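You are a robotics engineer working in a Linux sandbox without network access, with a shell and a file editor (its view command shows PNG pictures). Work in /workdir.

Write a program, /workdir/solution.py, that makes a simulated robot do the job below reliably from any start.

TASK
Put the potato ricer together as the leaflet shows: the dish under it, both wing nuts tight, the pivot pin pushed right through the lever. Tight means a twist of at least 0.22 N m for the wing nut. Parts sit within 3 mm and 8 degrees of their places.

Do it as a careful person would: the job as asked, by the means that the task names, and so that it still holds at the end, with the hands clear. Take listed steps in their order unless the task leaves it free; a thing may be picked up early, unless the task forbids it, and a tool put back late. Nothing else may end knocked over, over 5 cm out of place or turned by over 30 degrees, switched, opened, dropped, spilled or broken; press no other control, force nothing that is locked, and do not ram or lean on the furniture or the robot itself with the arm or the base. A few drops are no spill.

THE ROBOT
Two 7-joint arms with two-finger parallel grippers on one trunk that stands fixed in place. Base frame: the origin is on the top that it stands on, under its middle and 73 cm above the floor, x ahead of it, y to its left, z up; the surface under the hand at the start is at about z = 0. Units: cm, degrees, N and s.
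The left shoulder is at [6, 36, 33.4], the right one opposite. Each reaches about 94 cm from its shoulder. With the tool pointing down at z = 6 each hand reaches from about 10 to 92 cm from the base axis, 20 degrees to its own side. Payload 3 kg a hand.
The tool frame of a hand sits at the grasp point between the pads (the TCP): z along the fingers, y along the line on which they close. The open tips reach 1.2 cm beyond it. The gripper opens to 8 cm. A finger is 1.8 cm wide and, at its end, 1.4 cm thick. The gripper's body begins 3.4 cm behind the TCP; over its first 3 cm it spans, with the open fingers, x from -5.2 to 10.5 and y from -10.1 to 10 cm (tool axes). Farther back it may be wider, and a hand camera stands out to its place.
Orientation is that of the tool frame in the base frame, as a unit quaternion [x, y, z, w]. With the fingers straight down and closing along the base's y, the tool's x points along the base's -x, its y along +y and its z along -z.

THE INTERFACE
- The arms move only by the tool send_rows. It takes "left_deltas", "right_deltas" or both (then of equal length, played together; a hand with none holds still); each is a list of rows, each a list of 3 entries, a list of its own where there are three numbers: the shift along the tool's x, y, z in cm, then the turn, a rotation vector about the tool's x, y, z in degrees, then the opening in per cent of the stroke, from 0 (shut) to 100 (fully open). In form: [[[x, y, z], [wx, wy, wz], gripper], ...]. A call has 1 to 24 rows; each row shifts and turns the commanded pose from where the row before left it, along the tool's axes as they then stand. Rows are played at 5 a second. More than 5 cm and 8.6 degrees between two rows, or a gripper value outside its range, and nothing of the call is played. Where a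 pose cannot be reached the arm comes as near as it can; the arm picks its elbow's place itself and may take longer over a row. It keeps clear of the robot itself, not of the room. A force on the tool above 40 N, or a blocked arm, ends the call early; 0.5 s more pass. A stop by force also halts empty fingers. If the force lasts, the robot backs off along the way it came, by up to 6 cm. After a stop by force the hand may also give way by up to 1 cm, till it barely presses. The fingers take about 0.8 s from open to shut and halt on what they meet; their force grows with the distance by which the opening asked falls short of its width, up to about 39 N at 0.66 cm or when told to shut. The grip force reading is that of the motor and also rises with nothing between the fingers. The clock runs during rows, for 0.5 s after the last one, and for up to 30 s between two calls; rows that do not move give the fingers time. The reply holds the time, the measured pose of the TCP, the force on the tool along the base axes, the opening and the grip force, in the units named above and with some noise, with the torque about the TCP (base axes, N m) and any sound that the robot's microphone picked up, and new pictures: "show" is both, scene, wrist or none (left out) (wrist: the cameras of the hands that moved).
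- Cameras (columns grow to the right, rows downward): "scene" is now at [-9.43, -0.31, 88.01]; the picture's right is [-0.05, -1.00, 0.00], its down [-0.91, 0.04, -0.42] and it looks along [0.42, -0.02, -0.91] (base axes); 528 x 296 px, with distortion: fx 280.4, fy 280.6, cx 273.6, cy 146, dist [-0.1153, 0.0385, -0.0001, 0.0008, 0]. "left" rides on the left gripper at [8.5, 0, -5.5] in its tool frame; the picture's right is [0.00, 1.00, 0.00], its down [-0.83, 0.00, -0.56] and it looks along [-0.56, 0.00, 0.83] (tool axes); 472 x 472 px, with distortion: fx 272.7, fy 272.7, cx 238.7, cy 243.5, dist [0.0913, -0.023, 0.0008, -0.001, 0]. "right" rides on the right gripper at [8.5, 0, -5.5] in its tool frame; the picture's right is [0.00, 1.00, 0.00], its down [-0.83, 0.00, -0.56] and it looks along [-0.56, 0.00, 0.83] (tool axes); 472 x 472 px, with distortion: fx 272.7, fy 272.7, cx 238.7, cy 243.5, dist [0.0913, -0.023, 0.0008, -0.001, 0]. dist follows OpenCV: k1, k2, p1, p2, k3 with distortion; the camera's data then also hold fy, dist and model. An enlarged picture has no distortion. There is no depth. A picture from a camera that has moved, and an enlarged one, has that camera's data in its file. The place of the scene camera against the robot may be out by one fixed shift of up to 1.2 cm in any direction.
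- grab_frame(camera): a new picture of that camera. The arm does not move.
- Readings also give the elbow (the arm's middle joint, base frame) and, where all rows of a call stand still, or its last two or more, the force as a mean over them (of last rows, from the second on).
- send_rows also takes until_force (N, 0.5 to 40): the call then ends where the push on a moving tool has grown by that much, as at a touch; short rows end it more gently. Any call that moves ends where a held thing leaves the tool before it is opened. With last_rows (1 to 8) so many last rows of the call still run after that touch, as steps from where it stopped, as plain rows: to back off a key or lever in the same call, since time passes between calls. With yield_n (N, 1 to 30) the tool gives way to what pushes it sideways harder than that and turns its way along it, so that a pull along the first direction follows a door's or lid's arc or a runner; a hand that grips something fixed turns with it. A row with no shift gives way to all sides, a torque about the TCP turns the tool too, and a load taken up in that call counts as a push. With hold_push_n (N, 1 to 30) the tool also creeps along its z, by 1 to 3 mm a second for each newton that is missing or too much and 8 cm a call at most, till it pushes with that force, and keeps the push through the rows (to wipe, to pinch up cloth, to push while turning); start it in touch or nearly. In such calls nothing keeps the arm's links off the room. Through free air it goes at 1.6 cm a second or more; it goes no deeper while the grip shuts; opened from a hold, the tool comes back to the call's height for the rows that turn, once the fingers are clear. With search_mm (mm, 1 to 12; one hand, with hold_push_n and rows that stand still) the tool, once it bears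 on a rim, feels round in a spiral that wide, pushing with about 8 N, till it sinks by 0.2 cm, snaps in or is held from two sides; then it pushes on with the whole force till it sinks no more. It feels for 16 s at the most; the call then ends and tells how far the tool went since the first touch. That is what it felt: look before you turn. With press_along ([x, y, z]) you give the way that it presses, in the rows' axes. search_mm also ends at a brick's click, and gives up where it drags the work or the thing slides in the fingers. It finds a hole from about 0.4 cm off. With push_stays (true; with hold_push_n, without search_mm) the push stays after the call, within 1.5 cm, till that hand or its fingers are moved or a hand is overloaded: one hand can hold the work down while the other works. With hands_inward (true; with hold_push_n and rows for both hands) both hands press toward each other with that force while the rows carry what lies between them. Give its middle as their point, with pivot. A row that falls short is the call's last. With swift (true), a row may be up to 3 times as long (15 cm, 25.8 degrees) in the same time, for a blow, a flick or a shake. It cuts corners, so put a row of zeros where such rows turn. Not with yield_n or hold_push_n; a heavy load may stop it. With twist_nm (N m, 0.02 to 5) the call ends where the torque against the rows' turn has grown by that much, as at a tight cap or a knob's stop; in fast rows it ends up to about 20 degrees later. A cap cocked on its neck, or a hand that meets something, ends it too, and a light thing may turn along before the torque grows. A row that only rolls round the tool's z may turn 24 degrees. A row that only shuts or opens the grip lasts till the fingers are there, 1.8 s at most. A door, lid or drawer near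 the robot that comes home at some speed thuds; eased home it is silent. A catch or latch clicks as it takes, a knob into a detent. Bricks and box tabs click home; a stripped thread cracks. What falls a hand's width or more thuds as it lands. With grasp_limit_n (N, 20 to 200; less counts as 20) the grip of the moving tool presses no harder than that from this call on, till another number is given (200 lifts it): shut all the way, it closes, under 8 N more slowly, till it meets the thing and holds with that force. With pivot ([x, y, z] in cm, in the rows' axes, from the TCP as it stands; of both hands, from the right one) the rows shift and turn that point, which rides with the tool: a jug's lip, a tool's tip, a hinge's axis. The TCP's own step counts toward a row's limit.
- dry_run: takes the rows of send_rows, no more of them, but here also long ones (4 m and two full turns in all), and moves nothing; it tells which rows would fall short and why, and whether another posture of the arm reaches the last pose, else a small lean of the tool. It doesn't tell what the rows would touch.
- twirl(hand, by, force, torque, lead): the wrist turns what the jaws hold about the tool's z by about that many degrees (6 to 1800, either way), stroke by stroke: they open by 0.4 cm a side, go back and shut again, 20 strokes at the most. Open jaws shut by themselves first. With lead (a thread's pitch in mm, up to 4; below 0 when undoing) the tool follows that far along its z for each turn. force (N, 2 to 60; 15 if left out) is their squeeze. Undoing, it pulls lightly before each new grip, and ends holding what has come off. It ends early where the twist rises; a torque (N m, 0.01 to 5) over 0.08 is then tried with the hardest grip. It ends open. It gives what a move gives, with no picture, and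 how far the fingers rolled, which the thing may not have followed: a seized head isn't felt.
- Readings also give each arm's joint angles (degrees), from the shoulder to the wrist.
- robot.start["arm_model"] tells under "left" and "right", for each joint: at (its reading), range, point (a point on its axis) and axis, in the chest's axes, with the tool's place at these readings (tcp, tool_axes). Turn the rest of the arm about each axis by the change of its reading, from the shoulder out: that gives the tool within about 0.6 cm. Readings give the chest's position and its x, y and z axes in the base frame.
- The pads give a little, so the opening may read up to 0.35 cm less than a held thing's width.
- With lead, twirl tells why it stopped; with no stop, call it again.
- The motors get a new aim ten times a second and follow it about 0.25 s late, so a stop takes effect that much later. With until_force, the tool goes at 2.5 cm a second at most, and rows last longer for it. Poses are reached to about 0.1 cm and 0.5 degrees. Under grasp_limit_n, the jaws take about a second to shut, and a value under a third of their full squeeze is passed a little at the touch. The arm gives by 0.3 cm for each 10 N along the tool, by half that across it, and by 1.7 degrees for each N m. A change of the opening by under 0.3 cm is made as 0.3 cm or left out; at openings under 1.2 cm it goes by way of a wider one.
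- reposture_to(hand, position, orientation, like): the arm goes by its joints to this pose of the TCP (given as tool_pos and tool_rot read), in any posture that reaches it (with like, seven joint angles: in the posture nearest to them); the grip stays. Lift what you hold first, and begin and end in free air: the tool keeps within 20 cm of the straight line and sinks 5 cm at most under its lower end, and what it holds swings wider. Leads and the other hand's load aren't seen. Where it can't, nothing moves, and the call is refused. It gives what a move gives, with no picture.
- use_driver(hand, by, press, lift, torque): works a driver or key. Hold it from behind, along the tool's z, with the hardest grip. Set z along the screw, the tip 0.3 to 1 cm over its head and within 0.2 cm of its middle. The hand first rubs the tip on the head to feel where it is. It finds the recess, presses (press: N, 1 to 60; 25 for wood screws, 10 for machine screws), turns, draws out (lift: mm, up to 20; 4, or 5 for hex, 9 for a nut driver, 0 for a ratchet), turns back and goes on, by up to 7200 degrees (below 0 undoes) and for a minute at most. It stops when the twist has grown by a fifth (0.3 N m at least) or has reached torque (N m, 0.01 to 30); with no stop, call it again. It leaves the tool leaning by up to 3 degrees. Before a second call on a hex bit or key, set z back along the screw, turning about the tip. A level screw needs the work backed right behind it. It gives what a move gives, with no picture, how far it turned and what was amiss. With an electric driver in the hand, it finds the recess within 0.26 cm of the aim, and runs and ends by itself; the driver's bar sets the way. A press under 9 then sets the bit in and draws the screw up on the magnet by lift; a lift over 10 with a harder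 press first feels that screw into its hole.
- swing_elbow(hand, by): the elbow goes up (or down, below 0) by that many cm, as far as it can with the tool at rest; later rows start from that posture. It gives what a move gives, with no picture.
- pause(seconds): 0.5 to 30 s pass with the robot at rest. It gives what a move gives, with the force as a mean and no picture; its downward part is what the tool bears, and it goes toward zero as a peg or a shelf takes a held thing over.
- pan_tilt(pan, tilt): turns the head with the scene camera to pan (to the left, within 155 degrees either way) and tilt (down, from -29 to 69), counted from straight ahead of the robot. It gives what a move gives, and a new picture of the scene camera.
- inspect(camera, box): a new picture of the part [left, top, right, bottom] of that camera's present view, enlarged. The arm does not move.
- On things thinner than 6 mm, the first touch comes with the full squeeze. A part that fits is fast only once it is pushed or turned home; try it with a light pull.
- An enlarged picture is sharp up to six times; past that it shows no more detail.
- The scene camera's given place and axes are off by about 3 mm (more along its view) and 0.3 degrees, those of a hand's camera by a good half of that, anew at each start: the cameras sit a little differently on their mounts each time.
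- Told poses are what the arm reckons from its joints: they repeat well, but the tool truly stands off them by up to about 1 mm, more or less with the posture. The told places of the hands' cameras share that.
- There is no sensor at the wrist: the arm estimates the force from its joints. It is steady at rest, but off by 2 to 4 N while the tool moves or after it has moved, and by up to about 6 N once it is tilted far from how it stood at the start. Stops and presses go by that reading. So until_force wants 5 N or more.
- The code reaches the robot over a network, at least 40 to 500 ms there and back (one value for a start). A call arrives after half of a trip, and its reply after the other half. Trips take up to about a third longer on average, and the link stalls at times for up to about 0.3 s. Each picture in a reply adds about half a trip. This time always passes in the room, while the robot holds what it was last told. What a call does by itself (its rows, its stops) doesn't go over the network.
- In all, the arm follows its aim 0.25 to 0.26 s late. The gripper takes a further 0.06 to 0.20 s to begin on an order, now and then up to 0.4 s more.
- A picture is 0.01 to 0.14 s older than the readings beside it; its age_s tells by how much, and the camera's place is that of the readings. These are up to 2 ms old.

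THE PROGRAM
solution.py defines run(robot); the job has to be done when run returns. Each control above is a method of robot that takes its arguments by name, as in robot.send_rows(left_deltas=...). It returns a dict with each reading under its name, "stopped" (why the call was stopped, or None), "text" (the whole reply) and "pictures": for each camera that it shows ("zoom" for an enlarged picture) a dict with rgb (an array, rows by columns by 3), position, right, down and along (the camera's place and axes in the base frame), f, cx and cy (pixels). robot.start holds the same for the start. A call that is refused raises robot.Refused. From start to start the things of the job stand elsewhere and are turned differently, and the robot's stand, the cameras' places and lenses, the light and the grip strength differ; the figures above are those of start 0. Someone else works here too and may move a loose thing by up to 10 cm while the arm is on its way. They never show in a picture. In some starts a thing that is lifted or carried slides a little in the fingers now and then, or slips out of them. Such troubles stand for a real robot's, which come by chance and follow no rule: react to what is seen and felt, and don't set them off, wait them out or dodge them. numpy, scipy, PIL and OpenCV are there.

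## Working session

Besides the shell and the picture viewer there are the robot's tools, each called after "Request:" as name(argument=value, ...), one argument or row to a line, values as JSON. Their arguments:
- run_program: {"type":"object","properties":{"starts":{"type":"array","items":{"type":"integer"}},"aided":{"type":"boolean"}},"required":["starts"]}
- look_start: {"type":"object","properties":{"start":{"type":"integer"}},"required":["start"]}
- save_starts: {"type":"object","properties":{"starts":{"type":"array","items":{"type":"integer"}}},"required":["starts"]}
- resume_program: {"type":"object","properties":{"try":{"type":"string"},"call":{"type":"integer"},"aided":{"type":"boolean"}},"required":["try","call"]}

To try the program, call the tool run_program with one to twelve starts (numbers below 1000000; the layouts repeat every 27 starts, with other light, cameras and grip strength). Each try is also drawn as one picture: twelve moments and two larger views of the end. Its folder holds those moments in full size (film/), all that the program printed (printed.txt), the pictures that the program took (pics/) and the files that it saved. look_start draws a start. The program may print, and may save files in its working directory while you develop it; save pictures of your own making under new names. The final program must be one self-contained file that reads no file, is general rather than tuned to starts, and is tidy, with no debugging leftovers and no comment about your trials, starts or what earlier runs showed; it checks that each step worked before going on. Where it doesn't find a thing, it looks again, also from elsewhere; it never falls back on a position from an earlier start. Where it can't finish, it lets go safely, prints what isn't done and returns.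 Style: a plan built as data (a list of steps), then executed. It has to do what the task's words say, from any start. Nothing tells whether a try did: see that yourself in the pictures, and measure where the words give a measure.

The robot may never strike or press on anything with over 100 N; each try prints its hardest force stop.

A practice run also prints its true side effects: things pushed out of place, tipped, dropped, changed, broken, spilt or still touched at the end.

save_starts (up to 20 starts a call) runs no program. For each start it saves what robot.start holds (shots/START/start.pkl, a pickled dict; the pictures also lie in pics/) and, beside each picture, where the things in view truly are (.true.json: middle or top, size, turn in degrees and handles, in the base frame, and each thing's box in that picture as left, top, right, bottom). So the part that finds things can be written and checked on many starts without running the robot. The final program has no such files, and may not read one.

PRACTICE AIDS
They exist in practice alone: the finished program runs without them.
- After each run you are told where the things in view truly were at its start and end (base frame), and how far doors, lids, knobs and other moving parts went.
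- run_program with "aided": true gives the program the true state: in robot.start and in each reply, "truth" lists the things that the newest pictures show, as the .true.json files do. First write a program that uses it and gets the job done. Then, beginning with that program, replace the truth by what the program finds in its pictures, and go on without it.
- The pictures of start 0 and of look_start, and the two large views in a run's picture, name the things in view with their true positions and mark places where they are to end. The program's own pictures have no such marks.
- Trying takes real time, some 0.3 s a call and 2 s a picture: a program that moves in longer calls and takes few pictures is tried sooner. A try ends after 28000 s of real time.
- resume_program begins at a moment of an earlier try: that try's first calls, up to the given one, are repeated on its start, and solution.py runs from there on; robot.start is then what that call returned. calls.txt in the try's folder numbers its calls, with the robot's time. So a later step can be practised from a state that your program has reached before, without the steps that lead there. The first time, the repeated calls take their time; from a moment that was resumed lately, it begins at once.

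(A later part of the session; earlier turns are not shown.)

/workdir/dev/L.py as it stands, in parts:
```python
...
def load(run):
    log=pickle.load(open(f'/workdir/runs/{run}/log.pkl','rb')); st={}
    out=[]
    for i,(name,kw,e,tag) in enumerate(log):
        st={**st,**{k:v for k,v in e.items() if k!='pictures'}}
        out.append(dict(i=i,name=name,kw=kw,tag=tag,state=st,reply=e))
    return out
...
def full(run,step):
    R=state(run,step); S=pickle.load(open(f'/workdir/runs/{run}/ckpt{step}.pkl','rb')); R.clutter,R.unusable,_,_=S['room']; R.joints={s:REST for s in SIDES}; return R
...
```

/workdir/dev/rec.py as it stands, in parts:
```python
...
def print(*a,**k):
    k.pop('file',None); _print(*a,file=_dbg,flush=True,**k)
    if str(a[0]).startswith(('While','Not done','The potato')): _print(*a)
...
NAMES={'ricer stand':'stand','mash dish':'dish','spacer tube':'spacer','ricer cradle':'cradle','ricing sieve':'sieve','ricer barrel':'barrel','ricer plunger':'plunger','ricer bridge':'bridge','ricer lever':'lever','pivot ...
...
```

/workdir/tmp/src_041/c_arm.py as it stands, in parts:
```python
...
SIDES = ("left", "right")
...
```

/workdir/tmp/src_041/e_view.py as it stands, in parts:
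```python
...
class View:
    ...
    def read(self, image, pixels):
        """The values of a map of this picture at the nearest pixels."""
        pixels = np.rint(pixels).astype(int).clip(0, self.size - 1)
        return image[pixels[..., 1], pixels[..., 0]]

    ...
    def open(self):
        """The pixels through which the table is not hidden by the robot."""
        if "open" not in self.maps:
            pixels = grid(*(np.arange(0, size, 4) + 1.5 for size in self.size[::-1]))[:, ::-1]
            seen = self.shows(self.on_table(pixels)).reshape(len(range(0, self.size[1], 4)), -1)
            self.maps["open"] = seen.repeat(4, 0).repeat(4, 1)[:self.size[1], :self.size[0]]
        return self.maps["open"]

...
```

Request:
resume_program(
  try="041_start79",
  call=206,
  aided=true,
)

```text
start 79: the program ran to its end; ended at 947 s after 547 calls; force stops 0; side effects: crate post tipped; crate post was pushed out of place; picture: runs/045_start79/film.png
truly, at the start (base frame, cm): ricer stand middle [24.7, 33.2, 9.2], turned -64.0 degrees; spacer tube middle [32.4, 56.1, 2.8], turned -75.0 degrees; ricer cradle middle [41.1, 60.3, 0.5], turned -87.0 degrees; ricing sieve middle [41.6, 39.2, 1.0], turned -82.0 degrees; ricer barrel middle [40.8, 26.7, 3.0], turned -87.0 degrees; ricer plunger middle [36.2, 14.8, 5.5], turned -103.0 degrees; ricer bridge middle [19.2, 10.8, 2.4], turned -84.0 degrees; ricer lever middle [35.2, -6.5, 0.9], turned -88.0 degrees; pivot pin middle [46.1, 16.0, 1.0], turned -72.0 degrees; wing nut middle [32.3, 66.1, 1.0], turned -113.0 degrees; wing nut middle [49.1, 5.6, 1.0], turned -92.0 degrees; ricer leaflet middle [58.5, 42.0, 13.3], turned -88.0 degrees
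truly, at the end (base frame, cm): ricer stand middle [36.5, 8.0, 9.2], turned -64.0 degrees; mash dish middle [36.4, 8.0, 3.7], turned -146.0 degrees; spacer tube middle [39.6, 1.7, 4.3], turned 174.0 degrees; spacer tube middle [33.4, 14.3, 4.3], turned -138.0 degrees; ricer cradle middle [36.4, 8.0, 7.5], turned 116.0 degrees; ricing sieve middle [26.6, -39.9, 4.0], turned 177.0 degrees; ricer barrel middle [40.8, 26.7, 3.0], turned -87.0 degrees; ricer plunger middle [58.0, -2.1, 5.5], turned -143.0 degrees; ricer bridge middle [19.2, 10.8, 2.4], turned -84.0 degrees; ricer lever middle [35.2, -6.5, 0.9], turned -88.0 degrees; pivot pin middle [46.1, 16.0, 1.0], turned -72.0 degrees; wing nut middle [32.3, 66.1, 1.0], turned -113.0 degrees; wing nut middle [49.1, 5.6, 1.0], turned -92.0 degrees
While trying to put the sieve in the cradle: the sieve was not found.
While trying to put the sieve in the cradle: the sieve was not found.
While trying to put the sieve in the cradle: the sieve was not found.
While trying to put the sieve in the cradle: the sieve was not found.
While trying to put the sieve in the cradle: the sieve was not found.
While trying to put the sieve in the cradle: the sieve was not found.
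While trying to put the sieve in the cradle: the sieve was not found.
While trying to put the sieve in the cradle: the sieve was not found.
Not done: put the sieve in the cradle; put the barrel in the sieve; put the plunger in the barrel; put the bridge on the posts; put on the first wing nut; tighten the first wing nut; put on the second wing nut; tighten the second wing nut; lay the lever in the bridge; line up the eye of the lever; put the pivot pin in; press the pivot pin home; take the hands away.
```

```bash
cd /workdir; cat runs/045*/dbg.txt | grep -v "^plan .* None" | cut -c1-170
```

```text
== 7 put the sieve in the cradle 386.4 #0 cpu 0
identify sieve 0.16@44,22/180 0.11@9,12/180 0.03@44,22/0
identify sieve 0.19@44,22/180 0.11@9,12/180 0.06@16,21/180
not located sieve 0.15
identify sieve 0.11@9,12/180 0.07@44,20/180 0.05@16,21/180
   #55 send_rows  heard: thud, thud
identify sieve 0.07@44,20/180 0.07@16,21/180 0.06@8,13/180
not located sieve 0.13
While trying to put the sieve in the cradle: the sieve was not found.
identify sieve 0.12@9,13/180 0.02@9,13/0
identify sieve 0.12@9,13/180 0.05@16,20/180 0.02@9,13/0
identify sieve 0.12@9,13/180 0.05@16,20/180 0.04@42,-29/180
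identify sieve 0.06@8,14/180 0.06@16,20/180 0.03@42,-29/180
While trying to put the sieve in the cradle: the sieve was not found.
identify sieve 0.10@9,12/180 0.09@43,23/180 0.02@9,12/0
identify sieve 0.10@9,12/180 0.09@43,23/180 0.05@16,19/180
identify sieve 0.10@9,12/180 0.05@44,20/180 0.05@16,19/180
identify sieve 0.06@8,13/180 0.06@15,22/180 0.05@44,20/180
While trying to put the sieve in the cradle: the sieve was not found.
identify sieve 0.10@9,12/180 0.06@44,22/180 0.02@9,12/0
identify sieve 0.10@9,12/180 0.07@27,74/180 0.06@44,22/180
identify sieve 0.10@9,12/180 0.05@44,20/180 0.04@16,20/180
identify sieve 0.06@8,14/180 0.06@16,20/180 0.05@44,20/180
While trying to put the sieve in the cradle: the sieve was not found.
identify sieve 0.10@9,12/180 0.06@44,22/180 0.02@9,12/0
identify sieve 0.10@9,12/180 0.06@44,22/180 0.06@15,20/180
identify sieve 0.10@9,12/180 0.05@15,20/180 0.05@44,20/180
identify sieve 0.07@15,22/180 0.06@8,14/180 0.05@44,20/180
While trying to put the sieve in the cradle: the sieve was not found.
identify sieve 0.11@9,12/180 0.06@44,22/180 0.02@9,12/0
identify sieve 0.11@9,12/180 0.07@44,22/180 0.05@16,20/180
identify sieve 0.11@9,12/180 0.07@44,20/180 0.04@16,20/180
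identify sieve 0.11@22,6/180 0.07@44,20/180 0.06@8,13/180
not located sieve 0.09
While trying to put the sieve in the cradle: the sieve was not found.
identify sieve 0.11@9,12/180 0.06@44,21/180 0.02@9,12/0
identify sieve 0.11@9,12/180 0.06@44,21/180 0.04@16,19/180
identify sieve 0.11@9,12/180 0.06@44,20/180 0.04@16,19/180
identify sieve 0.07@8,14/180 0.06@44,20/180 0.05@16,19/180
While trying to put the sieve in the cradle: the sieve was not found.
identify sieve 0.11@9,12/180 0.06@44,22/180 0.01@44,22/0
identify sieve 0.11@9,12/180 0.07@44,22/180 0.05@16,20/180
identify sieve 0.11@9,12/180 0.05@44,20/180 0.05@16,20/180
identify sieve 0.07@8,13/180 0.06@15,22/180 0.05@44,20/180
not located sieve 0.07
While trying to put the sieve in the cradle: the sieve was not found.
Not done: put the sieve in the cradle; put the barrel in the sieve; put the plunger in the barrel; put the bridge on the posts; put on the first wing nut; tighten the fir
```

```bash
cd /workdir && python3 - <<'EOF'
exec(open('/workdir/dev/L.py').read())
log=load('045_start79')
seen={}
for c in log[:70]:
    s=c['state']
    for t in c['reply'].get('truth') or []:
        if t['name'].startswith(('crate','ricing')) or t['name'] not in NAMES:
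            key=(t['name'],tuple(np.round(t['centre'])),t['tilt'])
            if key not in seen: seen[key]=1; print('   ',c['i'],t['name'],t['centre'],t['tilt'],t.get('size'))
    if c['name']!='inspect': print(c['i'],c['name'],c['kw'].get('hand') or [k for k in c['kw']],s['time'],s['left_tool_pos'],s['right_tool_pos'],[l for l in c['reply'].get('text','').split('\n') if 'heard' in l])
R=full('041_start79',7); print(len(R.clutter)); 
EOF
```

```text
    0 ricing sieve [37.2, 36.8, 23.9] 0 [8.0, 8.0, 2.0]
0 start [] 386.4 [11.61, 43.19, 53.82] [33.48, 36.08, 24.99] []
    1 ricing sieve [44.6, -26.4, 58.0] 9 [8.0, 8.0, 2.0]
1 reposture_to right 390.0 [11.61, 43.18, 53.82] [43.13, -22.82, 58.79] []
    2 ricing sieve [9.6, -46.4, 52.7] 16 [8.0, 8.0, 2.0]
2 reposture_to right 392.5 [11.61, 43.19, 53.82] [11.55, -43.18, 53.84] []
3 reposture_to left 394.6 [32.24, 43.93, 33.5] [11.6, -43.18, 53.86] []
4 send_rows ['left_deltas'] 395.7 [32.21, 43.95, 33.53] [11.6, -43.16, 53.86] []
14 reposture_to left 403.2 [42.06, 40.04, 33.45] [11.58, -43.18, 53.86] []
24 reposture_to left 412.2 [42.33, 26.95, 24.69] [11.59, -43.17, 53.86] []
26 reposture_to left 415.2 [28.46, 50.36, 32.31] [11.61, -43.14, 53.86] []
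    36 green lid knob [23.5, -17.5, 1.7] 0 [3.4, 3.4, 3.3]
36 reposture_to left 422.6 [39.95, 4.53, 34.03] [11.58, -43.18, 53.86] []
46 reposture_to left 434.2 [32.84, 4.63, 33.73] [11.59, -43.17, 53.86] []
53 reposture_to left 440.7 [11.62, 43.19, 53.85] [11.6, -43.15, 53.86] []
    54 ricing sieve [39.2, -45.2, 33.4] 23 [8.0, 8.0, 2.0]
    54 grooved corner post [42.5, -46.7, 7.1] 0 [2.6, 2.6, 13.4]
    54 grooved corner post [42.5, -52.9, 7.1] 0 [2.6, 2.6, 13.4]
    54 short vented board [37.5, -30.5, 3.2] 0 [11.5, 0.8, 5.4]
    54 potato crate leaflet [60.8, -56.0, 13.3] 0 [42.0, 19.3, 26.5]
    54 long vented board [25.5, -30.5, 3.2] 0 [17.5, 0.8, 5.4]
54 reposture_to right 443.1 [11.62, 43.22, 53.87] [41.46, -41.95, 33.82] []
    55 ricing sieve [26.7, -39.8, 4.0] 89 [8.0, 8.0, 2.0]
    55 grooved corner post [44.0, -46.8, 2.9] 90 [2.6, 2.6, 13.4]
    55 grey board holder [31.5, -30.5, 0.9] 0 [10.0, 31.6, 1.8]
55 send_rows ['right_deltas'] 444.7 [11.62, 43.22, 53.87] [41.44, -41.96, 33.8] ['heard: thud, thud']
    56 ricing sieve [26.6, -39.9, 4.0] 90 [8.0, 8.0, 2.0]
    56 long vented board [25.4, -29.2, 3.2] 0 [17.5, 0.8, 5.4]
    59 short vented board [41.5, -30.5, 3.2] 0 [11.5, 0.8, 5.4]
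    59 short vented board [33.5, -30.5, 3.2] 0 [11.5, 0.8, 5.4]
    60 short vented board [45.5, -30.5, 3.2] 0 [11.5, 0.8, 5.4]
65 reposture_to right 450.7 [11.65, 43.2, 53.87] [34.79, -53.4, 33.68] []
    66 long vented board [21.5, -30.5, 3.2] 0 [17.5, 0.8, 5.4]
7992
```

View /workdir/runs/045_start79/film.png

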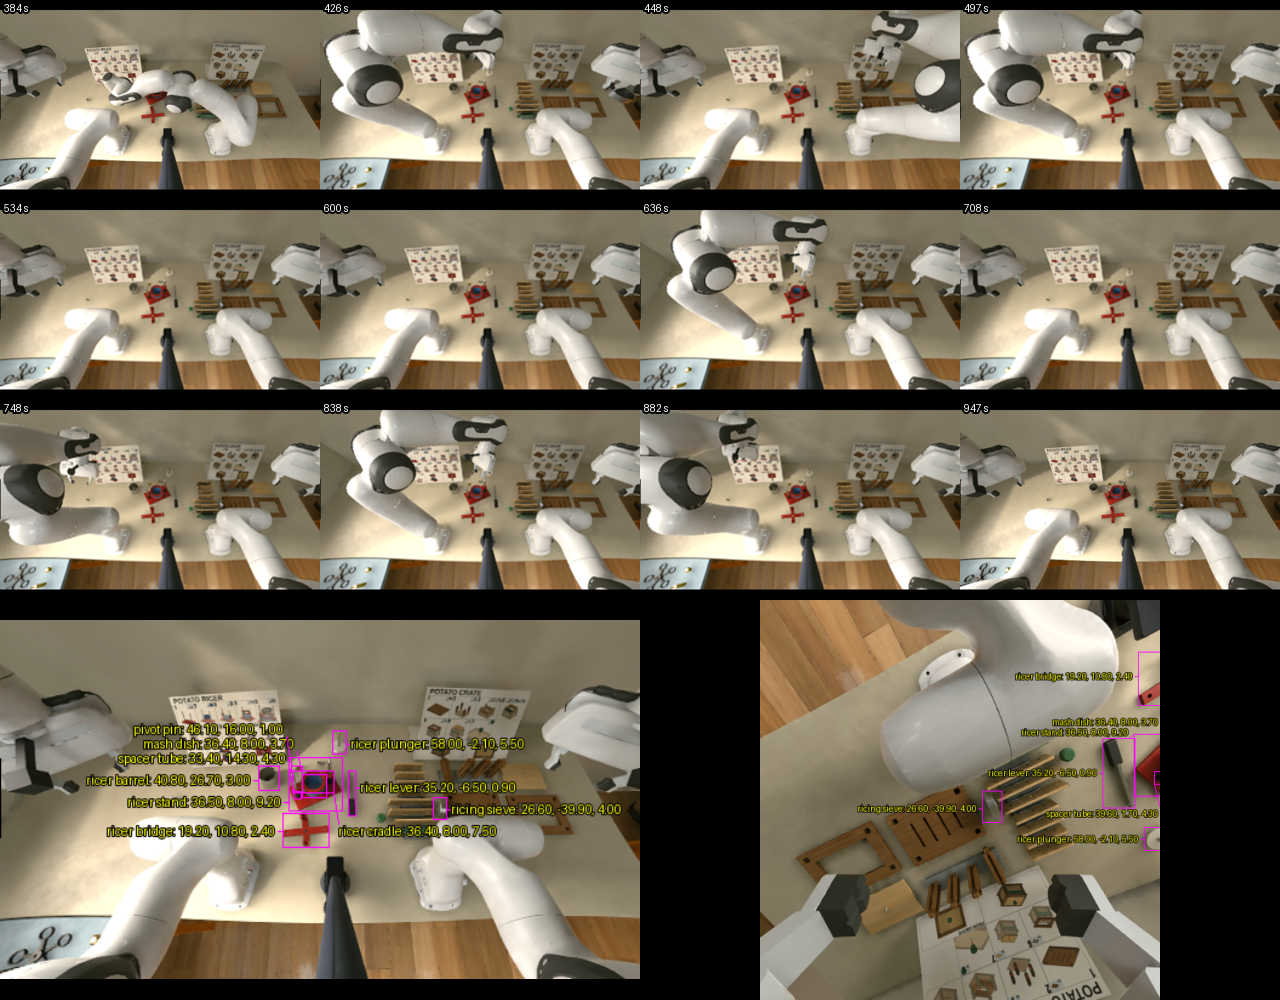

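```bash
cd /workdir && cat > tmp/t17.py <<'EOF'
exec(open('/workdir/dev/L.py').read())
for d in sorted(glob.glob('/workdir/runs/0[34]*/dbg.txt'))[int(sys.argv[1])::2]:
    run=d.split('/')[-2]
    if 'left the tool' not in open(d).read() or not os.path.exists(d[:-7]+'log.pkl'): continue
    log=load(run)
    for c in log:
        if 'left the tool' in (c['reply'].get('stopped') or ''):
            h=c['kw'].get('hand') or next(s for s in SIDES if s+'_deltas' in c['kw']); i=c['i']
            print(run,i,[log[k]['state'][h+'_gripper_width'] for k in range(i-1,min(i+3,len(log)))],end=' ; ')
EOF
python3 tmp/t17.py 0 & python3 tmp/t17.py 1; wait; sed -n 204,212p runs/041_start79/calls.txt | cut -c1-120
```

```text
032_start50 86 [1.38, 0.0, 0.0, 8.0] ; 032_start50 131 [1.45, 0.0, 2.0, 2.0] ; 032_start50 152 [1.35, 0.0, 0.0, 8.0] ; 032_start50 170 [1.35, 0.0, 0.0, 8.0] ; 032_start50 188 [1.4, 0.0, 0.0, 8.0] ; 032_start50 206 [1.4, 0.0, 0.0, 7.97] ; 032_start50 224 [1.4, 0.0, 0.0] ; 032_start88 232 [1.16, 0.0, 0.0, 0.0] ; 032_start88 492 [0.79, 0.0, 0.0, 7.99] ; 033_start50 70 [0.62, 0.0, 0.0, 8.0] ; 035_start28 434 [1.82, 0.0, 0.0, 7.99] ; 035_start31 202 [0.75, 0.0, 3.0, 3.0] ; 035_start31 218 [0.75, 0.0, 0.0, 0.0] ; 035_start35 185 [0.7, 0.0, 0.0, 8.0] ; 035_start35 424 [1.79, 0.0, 0.0, 8.0] ; 036_start31 83 [0.7, 0.0, 3.0, 3.0] ; 038_start52 73 [0.78, 0.0, 2.0, 2.0] ; 038_start52 289 [2.3, 0.0, 0.0, 8.0] ; 031_start65 137 [2.27, 0.0, 0.0, 4.13] ; 031_start76 209 [0.32, 0.0, 0.0, 0.0] ; 032_start57 69 [1.38, 0.0, 0.0, 7.94] ; 032_start93 399 [1.8, 0.0, 0.0, 7.96] ; 034_start50 151 [4.9, 0.0, 0.0, 0.0] ; 035_start37 212 [1.18, 0.0, 0.0, 0.0] ; 035_start37 233 [1.15, 0.0, 0.0, 7.97] ; 035_start50 189 [0.7, 0.0, 3.0, 3.0] ; 035_start50 288 [2.38, 0.0, 0.0, 8.0] ; 038_start51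 184 [0.44, 0.0, 0.0, 0.0] ; 038_start51 208 [0.42, 0.0, 0.0, 0.0] ; 038_start53 312 [1.77, 0.0, 0.0, 0.0] ; 038_start53 444 [1.79, 0.0, 0.0, 0.0] ; 041_start60 73 [0.71, 0.0, 0.0, 7.97] ; 041_start60 558 [0.78, 0.0, 0.0, 7.97] ; 041_start69 251 [0.42, 0.0, 0.0, 8.02] ; 041_start69 272 [7.26, 0.08, 0.0, 8.02] ; 041_start75 362 [2.42, 0.0, 4.18, 4.18] ; 041_start75 513 [0.67, 0.0, 0.0, 0.0] ; 042_start1 70 [0.34, 0.0, 0.0, 0.0] ; 042_start1 114 [2.65, 0.0, 0.0, 7.98] ; 204 381.9 s inspect
205 383.6 s send_rows
206 386.5 s send_rows
207 390.0 s reposture_to
208 392.4 s reposture_to
209 394.5 s reposture_to
210 394.8 s inspect
211 395.2 s inspect
212 395.6 s inspectTraceback (most recent call last):
  File "/workdir/tmp/t17.py", line 8, in <module>
    h=c['kw'].get('hand') or next(s for s in SIDES if s+'_deltas' in c['kw']); i=c['i']
                             ~~~~^^^^^^^^^^^^^^^^^^^^^^^^^^^^^^^^^^^^^^^^^^^^
StopIteration
```

```bash
cd /workdir; ls; ls dev dev/src; wc -l dev/src/*; cat dev/build.sh; ls runs | tail -20
```

```text
__pycache__
dev
pics
runs
shots
solution.py
start0
tmp
dev:
L.py
build.sh
calls.py
d1.py
d2.py
d3.py
d4.py
e1.py
e2.py
e3.py
e4.py
e5.py
e6.py
e7.py
e8.py
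e9.py
ed.py
fake.py
kin0.py
last.sh
layouts.py
meas.py
mont.py
plansim.py
rec.py
slips.py
src
stats.py
t1.py
x_asm.py
x_lib.py
x_more.py

dev/src:
a_geometry.py
b_models.py
c_arm.py
d_space.py
e_view.py
f_find.py
g_robot.py
h_eyes.py
i_hands.py
j_job.py
   265 dev/src/a_geometry.py
   115 dev/src/b_models.py
   105 dev/src/c_arm.py
   279 dev/src/d_space.py
   213 dev/src/e_view.py
   220 dev/src/f_find.py
   173 dev/src/g_robot.py
   286 dev/src/h_eyes.py
   303 dev/src/i_hands.py
   361 dev/src/j_job.py
  2320 total
cd /workdir; cat dev/src/*.py "$@" > solution.py; python3 -m py_compile solution.py && wc -l solution.py
038_start51
038_start52
038_start53
039_start53
040_start52
041_start58
041_start60
041_start62
041_start69
041_start70
041_start75
041_start79
041_start80
041_start92
042_start1
042_start3
043_start1
043_start3
044_start79
045_start79
```

```bash
cd /workdir; bash dev/build.sh dev/rec.py; cat dev/rec.py; cat dev/src/a_geometry.py dev/src/b_models.py
```

```text
2390 solution.py

# ==== DEV ONLY ====
import pickle, time as _time, traceback
_dbg=open('dbg.txt','w'); _print=print
def print(*a,**k):
    k.pop('file',None); _print(*a,file=_dbg,flush=True,**k)
    if str(a[0]).startswith(('While','Not done','The potato')): _print(*a)
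np.set_printoptions(precision=2, suppress=True, linewidth=200)
NAMES={'ricer stand':'stand','mash dish':'dish','spacer tube':'spacer','ricer cradle':'cradle','ricing sieve':'sieve','ricer barrel':'barrel','ricer plunger':'plunger','ricer bridge':'bridge','ricer lever':'lever','pivot pin':'pin','wing nut':'nut','ricer leaflet':'leaflet'}
def true_pose(t):
    n=NAMES[t['name']]; c=t['centre']; P=flat(c[0],c[1],t['yaw'],t['foot_top_z'][0])
    return P@{'bridge':shift(0,-0.35),'pin':shift(0.1),'leaflet':turn(Z,0)@shift(0,-9.65)}.get(n,np.eye(4))
class Rec:
    def __init__(s,robot):
        s.tag=''; s.r=robot; s.start={**({k:v for k,v in pickle.load(open('/workdir/runs/%s/ckpt%d.pkl'%RESUME,'rb'))['readings'].items()} if RESUME else {}),'pictures':{},**robot.start}; s.Refused=robot.Refused; s.log=[]; s.truth=[]; s.add('start',{},robot.start); s.tag=''
    def add(s,name,kw,r):
        e={k:v for k,v in r.items() if k!='pictures'}
        e['pictures']={c:{k:(cv2.imencode('.png',v)[1] if k=='rgb' else v) for k,v in p.items()} for c,p in (r.get('pictures') or {}).items()}
        s.log.append((name,kw,e,getattr(s,'tag','')))
        for t in r.get('truth') or []:
            if t['name'] not in NAMES: continue
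            same=[u for u in s.truth if u['name']==t['name']]
            if t['name'] in('spacer tube','wing nut'):
                same.sort(key=lambda u:length(np.subtract(u['centre'],t['centre'])))
                if len(same)<2 and same and length(np.subtract(same[0]['centre'],t['centre']))>1: same=[]
            if same: s.truth.remove(same[0])
            s.truth.append(t)
    def __getattr__(s,name):
        def f(**kw):
            try: r=getattr(s.r,name)(**kw)
            except s.Refused as e:
                s.log.append((name,kw,{'refused':str(e)},s.tag)); print('   #%d REFUSED'%(len(s.log)-1),name,e); raise
            s.add(name,kw,r)
            odd=[l for l in r.get('text','').split('\n') if not l.startswith(('left_','right_','chest','head pan','time','right joints','left joints','stops so far','taken','stopped in')) and l.strip() and 'of its own' not in l]
            if r.get('stopped') or odd: print('   #%d'%(len(s.log)-1),name,(r.get('stopped') or '')[:90],'|'.join(odd)[:200])
            return r
        return f
    def save(s): pickle.dump(s.log,open('log.pkl','wb'))
REC=[]
def mark(): return '#%d cpu %.0f'%(len(REC[0].log)-1,_time.process_time()) if REC else ''
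def note(label,thing,score):
    ts=[t for e in (REC[0].log[-1][2],) for t in e.get('truth') or [] if NAMES.get(t['name'])==thing.name] if REC else []
    if not ts: print('  ',label,thing.name,'%.2f'%score,thing.pose[:3,3],round(yaw_of(thing.pose),1),'tilt %.1f'%tilt_of(thing.pose),mark()); return
    t=min(ts,key=lambda t:length(np.subtract(t['centre'],thing.pose[:3,3]))); P=true_pose(t); sy=thing.model.symmetry
    print('  ',label,thing.name,'%.2f'%score,'err',(thing.pose-P)[:3,3],'yaw %.1f'%((yaw_of(thing.pose)-yaw_of(P)+180/sy)%(360/sy)-180/sy) if sy else '','tilt %.1f/%s'%(tilt_of(thing.pose),t['tilt']),mark())
RESUME=None; STOP_AT=99
def checkpoint(job,index,step):
    """saves the state before each step; with RESUME=(run, step) skips to it"""
    if index>=STOP_AT: return True
    if RESUME and index<=RESUME[1]:
        if index<RESUME[1]: return True
        S=pickle.load(open('/workdir/runs/%s/ckpt%d.pkl'%RESUME,'rb')); R=job.room
        R.things=[Thing(n,p) for n,p,_,_ in S['things']]
        for t,(_,_,f,l) in zip(R.things,S['things']): t.fitted,t.lost=f,l
        R.clutter,R.unusable,R.mishaps,job.eyes.mistaken=S['room']; job.body.lenses=S['lenses']
        for h,a in job.arms.items(): a.opening,a.mount,a.way_out=S[h]
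        job.body.note({**S['readings'],**{k:v for k,v in job.body.readings.items() if k!='pictures'}})
    print('==',index,step.title,job.body.readings['time'],mark())
    if REC:
        R=job.room; S=dict(things=[(t.name,t.pose,t.fitted,t.lost) for t in R.things],room=(R.clutter,R.unusable,R.mishaps,job.eyes.mistaken),lenses=job.body.lenses,readings={k:v for k,v in job.body.readings.items() if k!='pictures'})
        for h,a in job.arms.items(): S[h]=(a.opening,a.mount,a.way_out)
        pickle.dump(S,open('ckpt%d.pkl'%index,'wb'))
work=run
def run(robot):
    rec=Rec(robot); REC[:]=[rec]
    try: work(rec)
    except Exception: print(traceback.format_exc()); _print(traceback.format_exc()[-300:])
    rec.save()
def sync(rec,room):
    room.things=[Thing(NAMES[t['name']],true_pose(t)) for t in rec.truth]
"""Assemble the potato ricer. Lengths are in cm, angles in degrees, poses are 4 x 4 matrices."""
import contextlib
import copy
import functools
import itertools
from collections import namedtuple

import cv2
import numpy as np
from scipy.spatial import cKDTree
from scipy.spatial.transform import Rotation

X, Y, Z = np.eye(3)


class Trouble(Exception):
    """A step did not go as planned."""


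class Slip(Trouble):
    """A part has left the fingers."""


class NoRoom(Trouble):
    """No way was found that keeps the wanted distance from everything."""


class Refusal(Trouble):
    """The robot has refused a call."""


# ---------------------------------------------------------------- poses

def rotation(axis, degrees):
    """Rotation matrices about one axis, for an angle or an array of angles."""
    angle = np.radians(degrees)[..., None, None]
    cross = np.cross(np.eye(3), axis)
    return np.eye(3) + np.sin(angle) * cross + (1 - np.cos(angle)) * (cross @ cross)


def frame(position=(0, 0, 0), axes=np.eye(3)):
    pose = np.eye(4)
    pose[:3, :3], pose[:3, 3] = axes, position
    return pose


def shift(x=0.0, y=0.0, z=0.0):
    return frame((x, y, z))


def turn(axis, degrees):
    return frame(axes=rotation(axis, degrees))


def flat(x, y, yaw=0.0, z=0.0):
    """An upright pose."""
    return frame((x, y, z), rotation(Z, yaw))


def twist(step):
    """The pose for a shift and a rotation vector."""
    return frame(step[:3], Rotation.from_rotvec(step[3:], degrees=True).as_matrix())


def untwist(pose):
    return np.r_[pose[:3, 3], Rotation.from_matrix(pose[:3, :3]).as_rotvec(degrees=True)]


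def inverse(pose):
    return frame(-pose[:3, :3].T @ pose[:3, 3], pose[:3, :3].T)


def carry(pose, points):
    return points @ pose[:3, :3].T + pose[:3, 3]


def yaw_of(pose):
    return np.degrees(np.arctan2(pose[1, 0], pose[0, 0]))


def level(pose):
    """The upright pose on the table that lies under a pose."""
    return flat(pose[0, 3], pose[1, 3], yaw_of(pose))


def tilt_of(pose):
    return np.degrees(np.arccos(np.clip(pose[2, 2], -1, 1)))


def length(vectors):
    return np.linalg.norm(vectors, axis=-1)


def unit(vectors):
    return vectors / np.maximum(length(vectors), 1e-9)[..., None]


def apart(first, second):
    """Distance and angle between two poses."""
    step = untwist(inverse(first) @ second)
    return length(step[:3]), length(step[3:])


def between(first, second, share):
    return first @ twist(untwist(inverse(first) @ second) * share)


def spaced(low, high, step):
    """The middles of equal pieces, each no longer than step."""
    count = max(1, int(np.ceil(abs(high - low) / step)))
    return low + (np.arange(count) + 0.5) * (high - low) / count


def grid(*ranges):
    return np.stack(np.meshgrid(*ranges, indexing="ij"), -1).reshape(-1, len(ranges))


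def segment(start, end, step):
    """Points along a straight edge, each with the edge's direction."""
    start, end = np.asarray(start, float), np.asarray(end, float)
    size = max(length(end - start), 1e-9)
    points = start + spaced(0, size, step)[:, None] * (end - start) / size
    return np.hstack([points, np.broadcast_to((end - start) / size, points.shape)])


def circle(radius, height, step):
    angle = spaced(0, 2 * np.pi, min(step / radius, 0.5))
    cos, sin, zero = np.cos(angle), np.sin(angle), 0 * angle
    return np.stack([radius * cos, radius * sin, zero + height, -sin, cos, zero], -1)


def clip_rays(start, way, normals, limits):
    """The stretch of each ray start + t * way, t in 0..1, that lies behind all the planes."""
    rate = way @ normals.T
    rate = np.where(np.abs(rate) < 1e-9, 1e-9, rate)
    cut = (limits - start @ normals.T) / rate
    return (np.where(rate < 0, cut, 0).max(-1).clip(0), np.where(rate > 0, cut, 1).min(-1).clip(None, 1))


# ---------------------------------------------------------------- shapes

class Prism:
    """A convex outline, counter-clockwise, drawn out along z."""

    def __init__(self, outline, bottom, top, paint, pose=np.eye(4)):
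        self.corners = np.array(outline, float)
        self.bottom, self.top, self.paint, self.pose = bottom, top, paint, pose
        sides = unit(np.roll(self.corners, -1, 0) - self.corners)
        walls = np.c_[sides[:, 1], -sides[:, 0], 0 * sides[:, 0]]
        self.normals = np.vstack([walls, Z, -Z])
        self.limits = np.r_[(walls[:, :2] * self.corners).sum(1), top, -bottom]

    def edges(self, eye, step):
        found = []
        for (x, y), (u, v) in zip(self.corners, np.roll(self.corners, -1, 0)):
            found += [segment((x, y, z), (u, v, z), step) for z in (self.bottom, self.top)]
            found.append(segment((x, y, self.bottom), (x, y, self.top), step))
        return np.vstack(found)

    def hit(self, start, way, grow):
        first, last = clip_rays(start, way, self.normals, self.limits + grow)
        return first <= last

    def skin(self, step):
        low, high = self.corners.min(0), self.corners.max(0)
        cap = grid(spaced(low[0], high[0], step), spaced(low[1], high[1], step), [self.top])
        rim = self.edges(None, step)[:, :3]
        rim = rim[rim[:, 2] == self.top]
        walls = [rim - Z * drop for drop in spaced(0, self.top - self.bottom, step)]
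        return np.vstack([cap[self.hit(cap, 0 * cap, 0.01)], rim] + walls)


class Tube:
    """A cylinder about z, hollow if it has an inner radius, widening by flare for each cm up."""

    def __init__(self, inner, outer, bottom, top, paint, pose=np.eye(4), flare=0.0):
        self.inner, self.outer, self.bottom, self.top = inner, outer, bottom, top
        self.paint, self.pose, self.flare = paint, pose, flare

    def widening(self, z):
        return self.flare * (z - self.bottom)

    def edges(self, eye, step):
        found = [circle(radius + self.widening(z), z, step)
                 for radius in {self.inner, self.outer} - {0} for z in (self.bottom, self.top)]
        share = (self.outer + self.widening(eye[2])) / max(length(eye[:2]), 1e-6)
        for side in (-1, 1) if abs(share) < 1 else ():
            angle = np.arctan2(eye[1], eye[0]) + side * np.arccos(share)
            ray = np.array([np.cos(angle), np.sin(angle), 0])
            ends = [ray * (self.outer + self.widening(z)) + Z * z for z in (self.bottom, self.top)]
            found.append(segment(*ends, step))
        return np.vstack(found)

    def hit(self, start, way, grow):
        first, last = clip_rays(start, way, np.array([Z, -Z]), np.array([self.top, -self.bottom]) + grow)
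        nearest = -(start * way)[:, :2].sum(1) / np.maximum((way[:, :2] ** 2).sum(1), 1e-9)
        points = start + np.array([first, last, np.clip(nearest, first, last)])[..., None] * way
        radius = length(points[..., :2]) - self.widening(points[..., 2])
        return ((first <= last) & (radius.min(0) <= self.outer + grow)
                & (radius.max(0) >= (self.inner - grow if self.inner else 0)))

    def skin(self, step):
        rings = [(self.outer + self.widening(z), z) for z in spaced(self.bottom, self.top, step)]
        rings += [(radius + self.widening(self.top), self.top) for radius in spaced(self.inner, self.outer, step)]
        return np.vstack([circle(radius, z, step)[:, :3] for radius, z in rings])


def block(xs, ys, zs, paint=None, pose=np.eye(4)):
    return Prism([(xs[0], ys[0]), (xs[1], ys[0]), (xs[1], ys[1]), (xs[0], ys[1])], *zs, paint, pose)


def octagon(width, bottom, top, paint, pose=np.eye(4)):
    angle = np.radians(22.5 + 45 * np.arange(8))
    return Prism(np.c_[np.cos(angle), np.sin(angle)] * width / 2 / np.cos(angle[0]), bottom, top, paint, pose)


def touches(shapes, start, way, grow):
    """Which of the rays start + t * way, t in 0..1, meet one of the shapes, grown by grow."""
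    met = np.zeros(len(start), bool)
    for shape in shapes:
        met |= shape.hit(carry(inverse(shape.pose), start), way @ shape.pose[:3, :3], grow)
    return met


class Model:
    """The shapes of a part in its own frame, and the rims of its holes as (radius, pose)."""

    def __init__(self, shapes, holes=(), symmetry=1):
        self.shapes, self.holes, self.symmetry = shapes, holes, symmetry
        skins = [carry(shape.pose, shape.skin(0.7)) for shape in shapes]
        self.cloud = np.vstack(skins)
        self.paints = np.repeat([shape.paint for shape in shapes], [len(skin) for skin in skins])
        self.low, self.high = self.cloud.min(0), self.cloud.max(0)
        self.middle = (self.low + self.high) / 2
        self.radius = length(self.cloud[:, :2]).max()
        around = grid(*[spaced(-self.radius - 2, self.radius + 2, max(0.7, self.radius / 8))] * 2, [0])
        gaps = cKDTree(self.cloud * (1, 1, 0)).query(around)[0]
        self.surroundings = around[(gaps > 1.2) & (gaps < 2.2)]

    def moved(self, pose, symmetry=1):
        """The same part, described in another frame."""
        shapes = [copy.copy(shape) for shape in self.shapes]
        for shape in shapes:
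            shape.pose = pose @ shape.pose
        return Model(shapes, [(radius, pose @ rim) for radius, rim in self.holes], symmetry)

    def edges(self, eye, step):
        """Points and directions of the edges that can be seen from eye."""
        found = [(pose, circle(radius, 0, step), ()) for radius, pose in self.holes]
        found += [(shape.pose, shape.edges(carry(inverse(shape.pose), eye), step),
                   [other for other in self.shapes if other is not shape]) for shape in self.shapes]
        points, directions = [], []
        for pose, edge, others in found:
            where = carry(pose, edge[:, :3])
            bare = ~touches(others, where, 0 * where, 0.015)
            points.append(where[bare])
            directions.append(edge[bare, 3:] @ pose[:3, :3].T)
        points, directions = np.vstack(points), np.vstack(directions)
        seen = ~touches(self.shapes, points, eye - points, -0.02)
        return points[seen], directions[seen]


def joined(models, symmetry=1):
    return Model([shape for model in models for shape in model.shapes],
                 [hole for model in models for hole in model.holes], symmetry)


# ---------------------------------------------------------------- the kit

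POST = 7.0
SHOULDER_HEIGHT = 15.8
STUD_HEIGHT = 18.4
POSTS = [shift(-POST), shift(POST)]
ALONG_X = turn(Y, 90)
PIVOT = shift(0, 5.1, 3.7)
LEVER_EYE = shift(0, 9.05, 0.9)
WING = [(0.62, 1), (0.9, 0), (1.8, 0.75), (1.8, 1.7), (1.55, 2), (1.15, 2)]

MODELS = {
    "stand": Model(
        [block((-9.42, 9.42), (-5.67, 5.67), (0.08, 1.42), "red"), Tube(4.2, 4.55, 1.42, 1.8, "red")]
        + [Tube(0, 0.6, 1.42, SHOULDER_HEIGHT, "grey", post) for post in POSTS]
        + [Tube(0, 0.37, SHOULDER_HEIGHT, STUD_HEIGHT - 0.1, "grey", post) for post in POSTS], symmetry=2),
    "post": Model([Tube(0, 0.6, 10, SHOULDER_HEIGHT, "grey"),
                   Tube(0, 0.37, SHOULDER_HEIGHT, STUD_HEIGHT - 0.1, "grey")],
                  [(0.29, shift(z=STUD_HEIGHT))], symmetry=0),
    "dish": Model([Tube(3.6, 3.85, 0, 4.3, "blue", flare=0.267), Tube(0, 3.8, 0, 0.5, "blue")],
                  [(3.53, shift(z=0.5))], symmetry=0),
    "spacer": Model([Tube(0.68, 1.17, 0, 5.5, "black")], symmetry=0),
    "cradle": Model(
        [Tube(4.1, 4.77, 0, 0.97, "red"), Tube(3.42, 4.2, 0, 0.3, "red")]
        + [Tube(0.68, 1.38, 0, 0.97, "red", post) for post in POSTS]
        + [block(xs, (-0.98, 0.98), (0, 0.97), "red") for xs in ((-6, -4.6), (4.6, 6))], symmetry=2),
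    "sieve": Model([Tube(3.72, 3.99, 0, 1.97, "grey"), Tube(0, 3.9, 0, 0.3, "holes")], symmetry=0),
    "barrel": Model([Tube(3.37, 3.63, 0, 5.97, "grey")], symmetry=0),
    "plunger": Model([Tube(0, 3.27, 0, 1, "grey"), Tube(0, 0.6, 1, 10.7, "grey"),
                      Tube(0, 0.38, 10.7, 10.9, "grey")], symmetry=0),
    "bridge": Model(
        [block((-8.5, 8.5), (-1.29, 1.29), (0, 1), "red"), block((-1.17, 1.17), (-5.7, 6.4), (0, 1), "red"),
         block((-1.17, 1.17), (-5.7, -4.5), (1, 2.8), "red"), block((-1.17, 1.17), (4.2, 6.4), (1, 2.8), "red"),
         block((-1.17, 1.17), (6.07, 6.4), (2.8, 3.6), "red"),
         Tube(0.45, 1.1, 0.45, 1.17, "red", PIVOT @ ALONG_X), Tube(0, 1.1, -1.45, -0.45, "red", PIVOT @ ALONG_X)]
        + [block(xs, (-5.7, -4.5), (2.8, 4.1), "red") for xs in ((-1.17, -0.45), (0.45, 1.17))],
        [(0.68, shift(z=1))] + [(0.46, post @ shift(z=1)) for post in POSTS]),
    "nut": Model([Tube(0.43, 0.92, 0, 1, "grey")]
                 + [Prism(WING, -0.24, 0.24, "grey", turn(Z, yaw) @ turn(X, 90)) for yaw in (0, 180)], symmetry=2),
    "lever": Model([block((-1.2, 1.2), (-9.85, -3.3), (0, 1.8), "black"),
                    block((-0.4, 0.4), (-3.3, 8.5), (0, 1.8), "grey"),
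                    Tube(0.45, 0.9, -0.4, 0.4, "grey", LEVER_EYE @ ALONG_X)]),
    "pin": Model([octagon(2, 0, 2.2, "brass", shift(z=1) @ ALONG_X),
                  Tube(0, 0.385, -2.3, 0, "grey", shift(z=1) @ ALONG_X)]),
    "leaflet": Model([block((-21, 21), (0, 30.5), (0, 0.3), "print", turn(X, 60))]),
}
MODELS["posts"] = joined([MODELS["post"].moved(post) for post in POSTS], symmetry=2)

# The turn that brings a part that is the same either way up on to itself.
FLIPS = {"spacer": shift(z=5.5) @ turn(X, 180), "barrel": shift(z=5.97) @ turn(X, 180),
         "lever": shift(z=1.8) @ turn(Y, 180)}

# The turn that leaves a part looking much the same from above, though it is not.
LOOKALIKES = {"pin": [shift(2.2) @ turn(Z, 180)], "sieve": [shift(z=1.97) @ turn(X, 180)],
              "cradle": [shift(z=0.97) @ turn(X, 180)], "dish": [shift(z=4.3) @ turn(X, 180)]}

# How a part may lie after a fall: its turn from upright, and its symmetry about the vertical then.
TIPPED = {"spacer": [(turn(Y, 90), 2)], "barrel": [(turn(Y, 90), 2)], "plunger": [(turn(Y, 105.4), 1)],
          "pin": [(turn(Y, 90), 8)], "lever": [(turn(Y, 90), 1)], "cradle": [(turn(X, 180), 2)],
          "sieve": [(turn(X, 180), 0)], "dish": [(turn(Y, 75), 1), (turn(X, 180), 0)],
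          "nut": [(turn(X, 90) @ turn(Z, roll), 1) for roll in (0, -22, 22)] + [(turn(X, 124), 1)]}

# How a fallen part may be let go where the hand cannot lean far enough to stand it up in one go.
HALFWAY = {"nut": [turn(X, tilt) for tilt in (35, 90, 124)], "sieve": [turn(Y, -70), turn(Y, 180)],
           "dish": [turn(Y, -64), turn(Y, 180)], "cradle": [turn(Y, -60), turn(Y, 180)]}

# Where the fingers close on a part: how much the grip is disliked, the turn about z, the point after that turn, the
# lean about x, the width that the fingers meet along y, and their opening before.
GRIPS = {
    "dish": [(0, 0, (0, 4.72, 3.7), -14, 0.45, 2.5)],
    "spacer": [(0, 0, (0, 0, 5.1), 0, 2.32, 4.2)],
    "cradle": [(abs(yaw) / 8, yaw, (0, 4.4, 1.35), 0, 0.75, 3.0) for yaw in (0, -25, 25, -50, 50)],
    "sieve": [(0, 0, (0, 3.85, 2.1), 0, 0.33, 2.0)],
    "barrel": [(0, 0, (0, 3.5, 5.4), 0, 0.35, 2.0), (20, 0, (0, 0, 5.4), 0, 7.26, 8.0)],
    "plunger": [(0, 0, (0, 0, 10), 0, 1.15, 3.4), (10, 0, (0, 0, 7.5), 0, 1.15, 3.4)],
    "bridge": [(0, 90, (-2.8, 0, 1.35), 0, 2.32, 4.2), (2, 90, (2.7, 0, 1.75), 0, 2.32, 4.2),
               (12, 90, (-5.1, 0, 2.6), 0, 2.32, 4.2)],
    "nut": [(0, 0, (0, 0, 1.35), 0, 1.8, 4.4), (8, 90, (0, 0, 1.35), 0, 3.6, 5.4)],
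    "lever": [(0, 90, (0.6, 0, 1.5), 0, 0.78, 3.0), (8, 90, (-4.6, 0, 1.5), 0, 2.4, 4.4),
              (16, 90, (5, 0, 1.5), 0, 0.78, 3.0)] + [(20, 90, (-5.5, 0, 0.9), lean, 1.8, 4.0) for lean in (-90, 90)],
    "pin": [(0, 0, (1.3, 0, 1.35), 0, 2.0, 4.0), (10, 90, (0, 0.1, 1.35), 0, 4.6, 6.4)],
}

# The fingers stand upright with their tips this high, so as to close on a low wall and not on the ledge at its foot.
LEDGES = {"cradle": 0.46}

# Grips that serve to shift a part on the table, but let it swivel when it is pushed on to the stand.
ROUGH_GRIPS = {
    "cradle": [(12, 90, (0, 6.2, 1.35), 0, 4.4, 6.4), (20, 0, (POST, 0, 1.35), 0, 2.7, 4.6)],
    "bridge": [(cost, 0, (side * x, 0, 1.35), 0, 2.58, 4.4)
               for cost, x in ((4, 2.9), (7, 4.6), (20, 7.3)) for side in (-1, 1)],
    "nut": [(150, 0, (0, 0, 0.9), lean, 1.6, 4.8) for lean in (-107, 107)],
}

# Rough grips for setting a fallen part upright, with the pitches at which the hand comes from its side or from below.
RIGHTING_GRIPS = {
    "nut": [((0, 90, (0, 0, 1.35), 0, 3.6, 5.4), range(45, 166, 15))],
    "sieve": [((0, 0, (2, 0, 0.2), 0, 7.8, 8.0), (152,))],
    "dish": [((0, 0, (2.2, 0, -0.2), 0, 7.8, 8.0), (140,))],
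    "cradle": [((0, 0, (POST + 0.2, 0, -0.6), 0, 2.7, 4.6), (135, 150))],
}


@functools.lru_cache(None)
def attitudes(name, model):
    """The ways in which a part can rest on the table, upright first: its pose and its model in a level frame."""
    found = [(np.eye(4), model)]
    for pose, symmetry in TIPPED.get(name, []):
        points = carry(pose, model.edges(1e3 * pose[0, :3], 0.1)[0])
        low, high = points.min(0), points.max(0)
        pose = shift(*-(low + high)[:2] / 2, -low[2]) @ pose
        found.append((pose, model.moved(pose, symmetry)))
    return found
```

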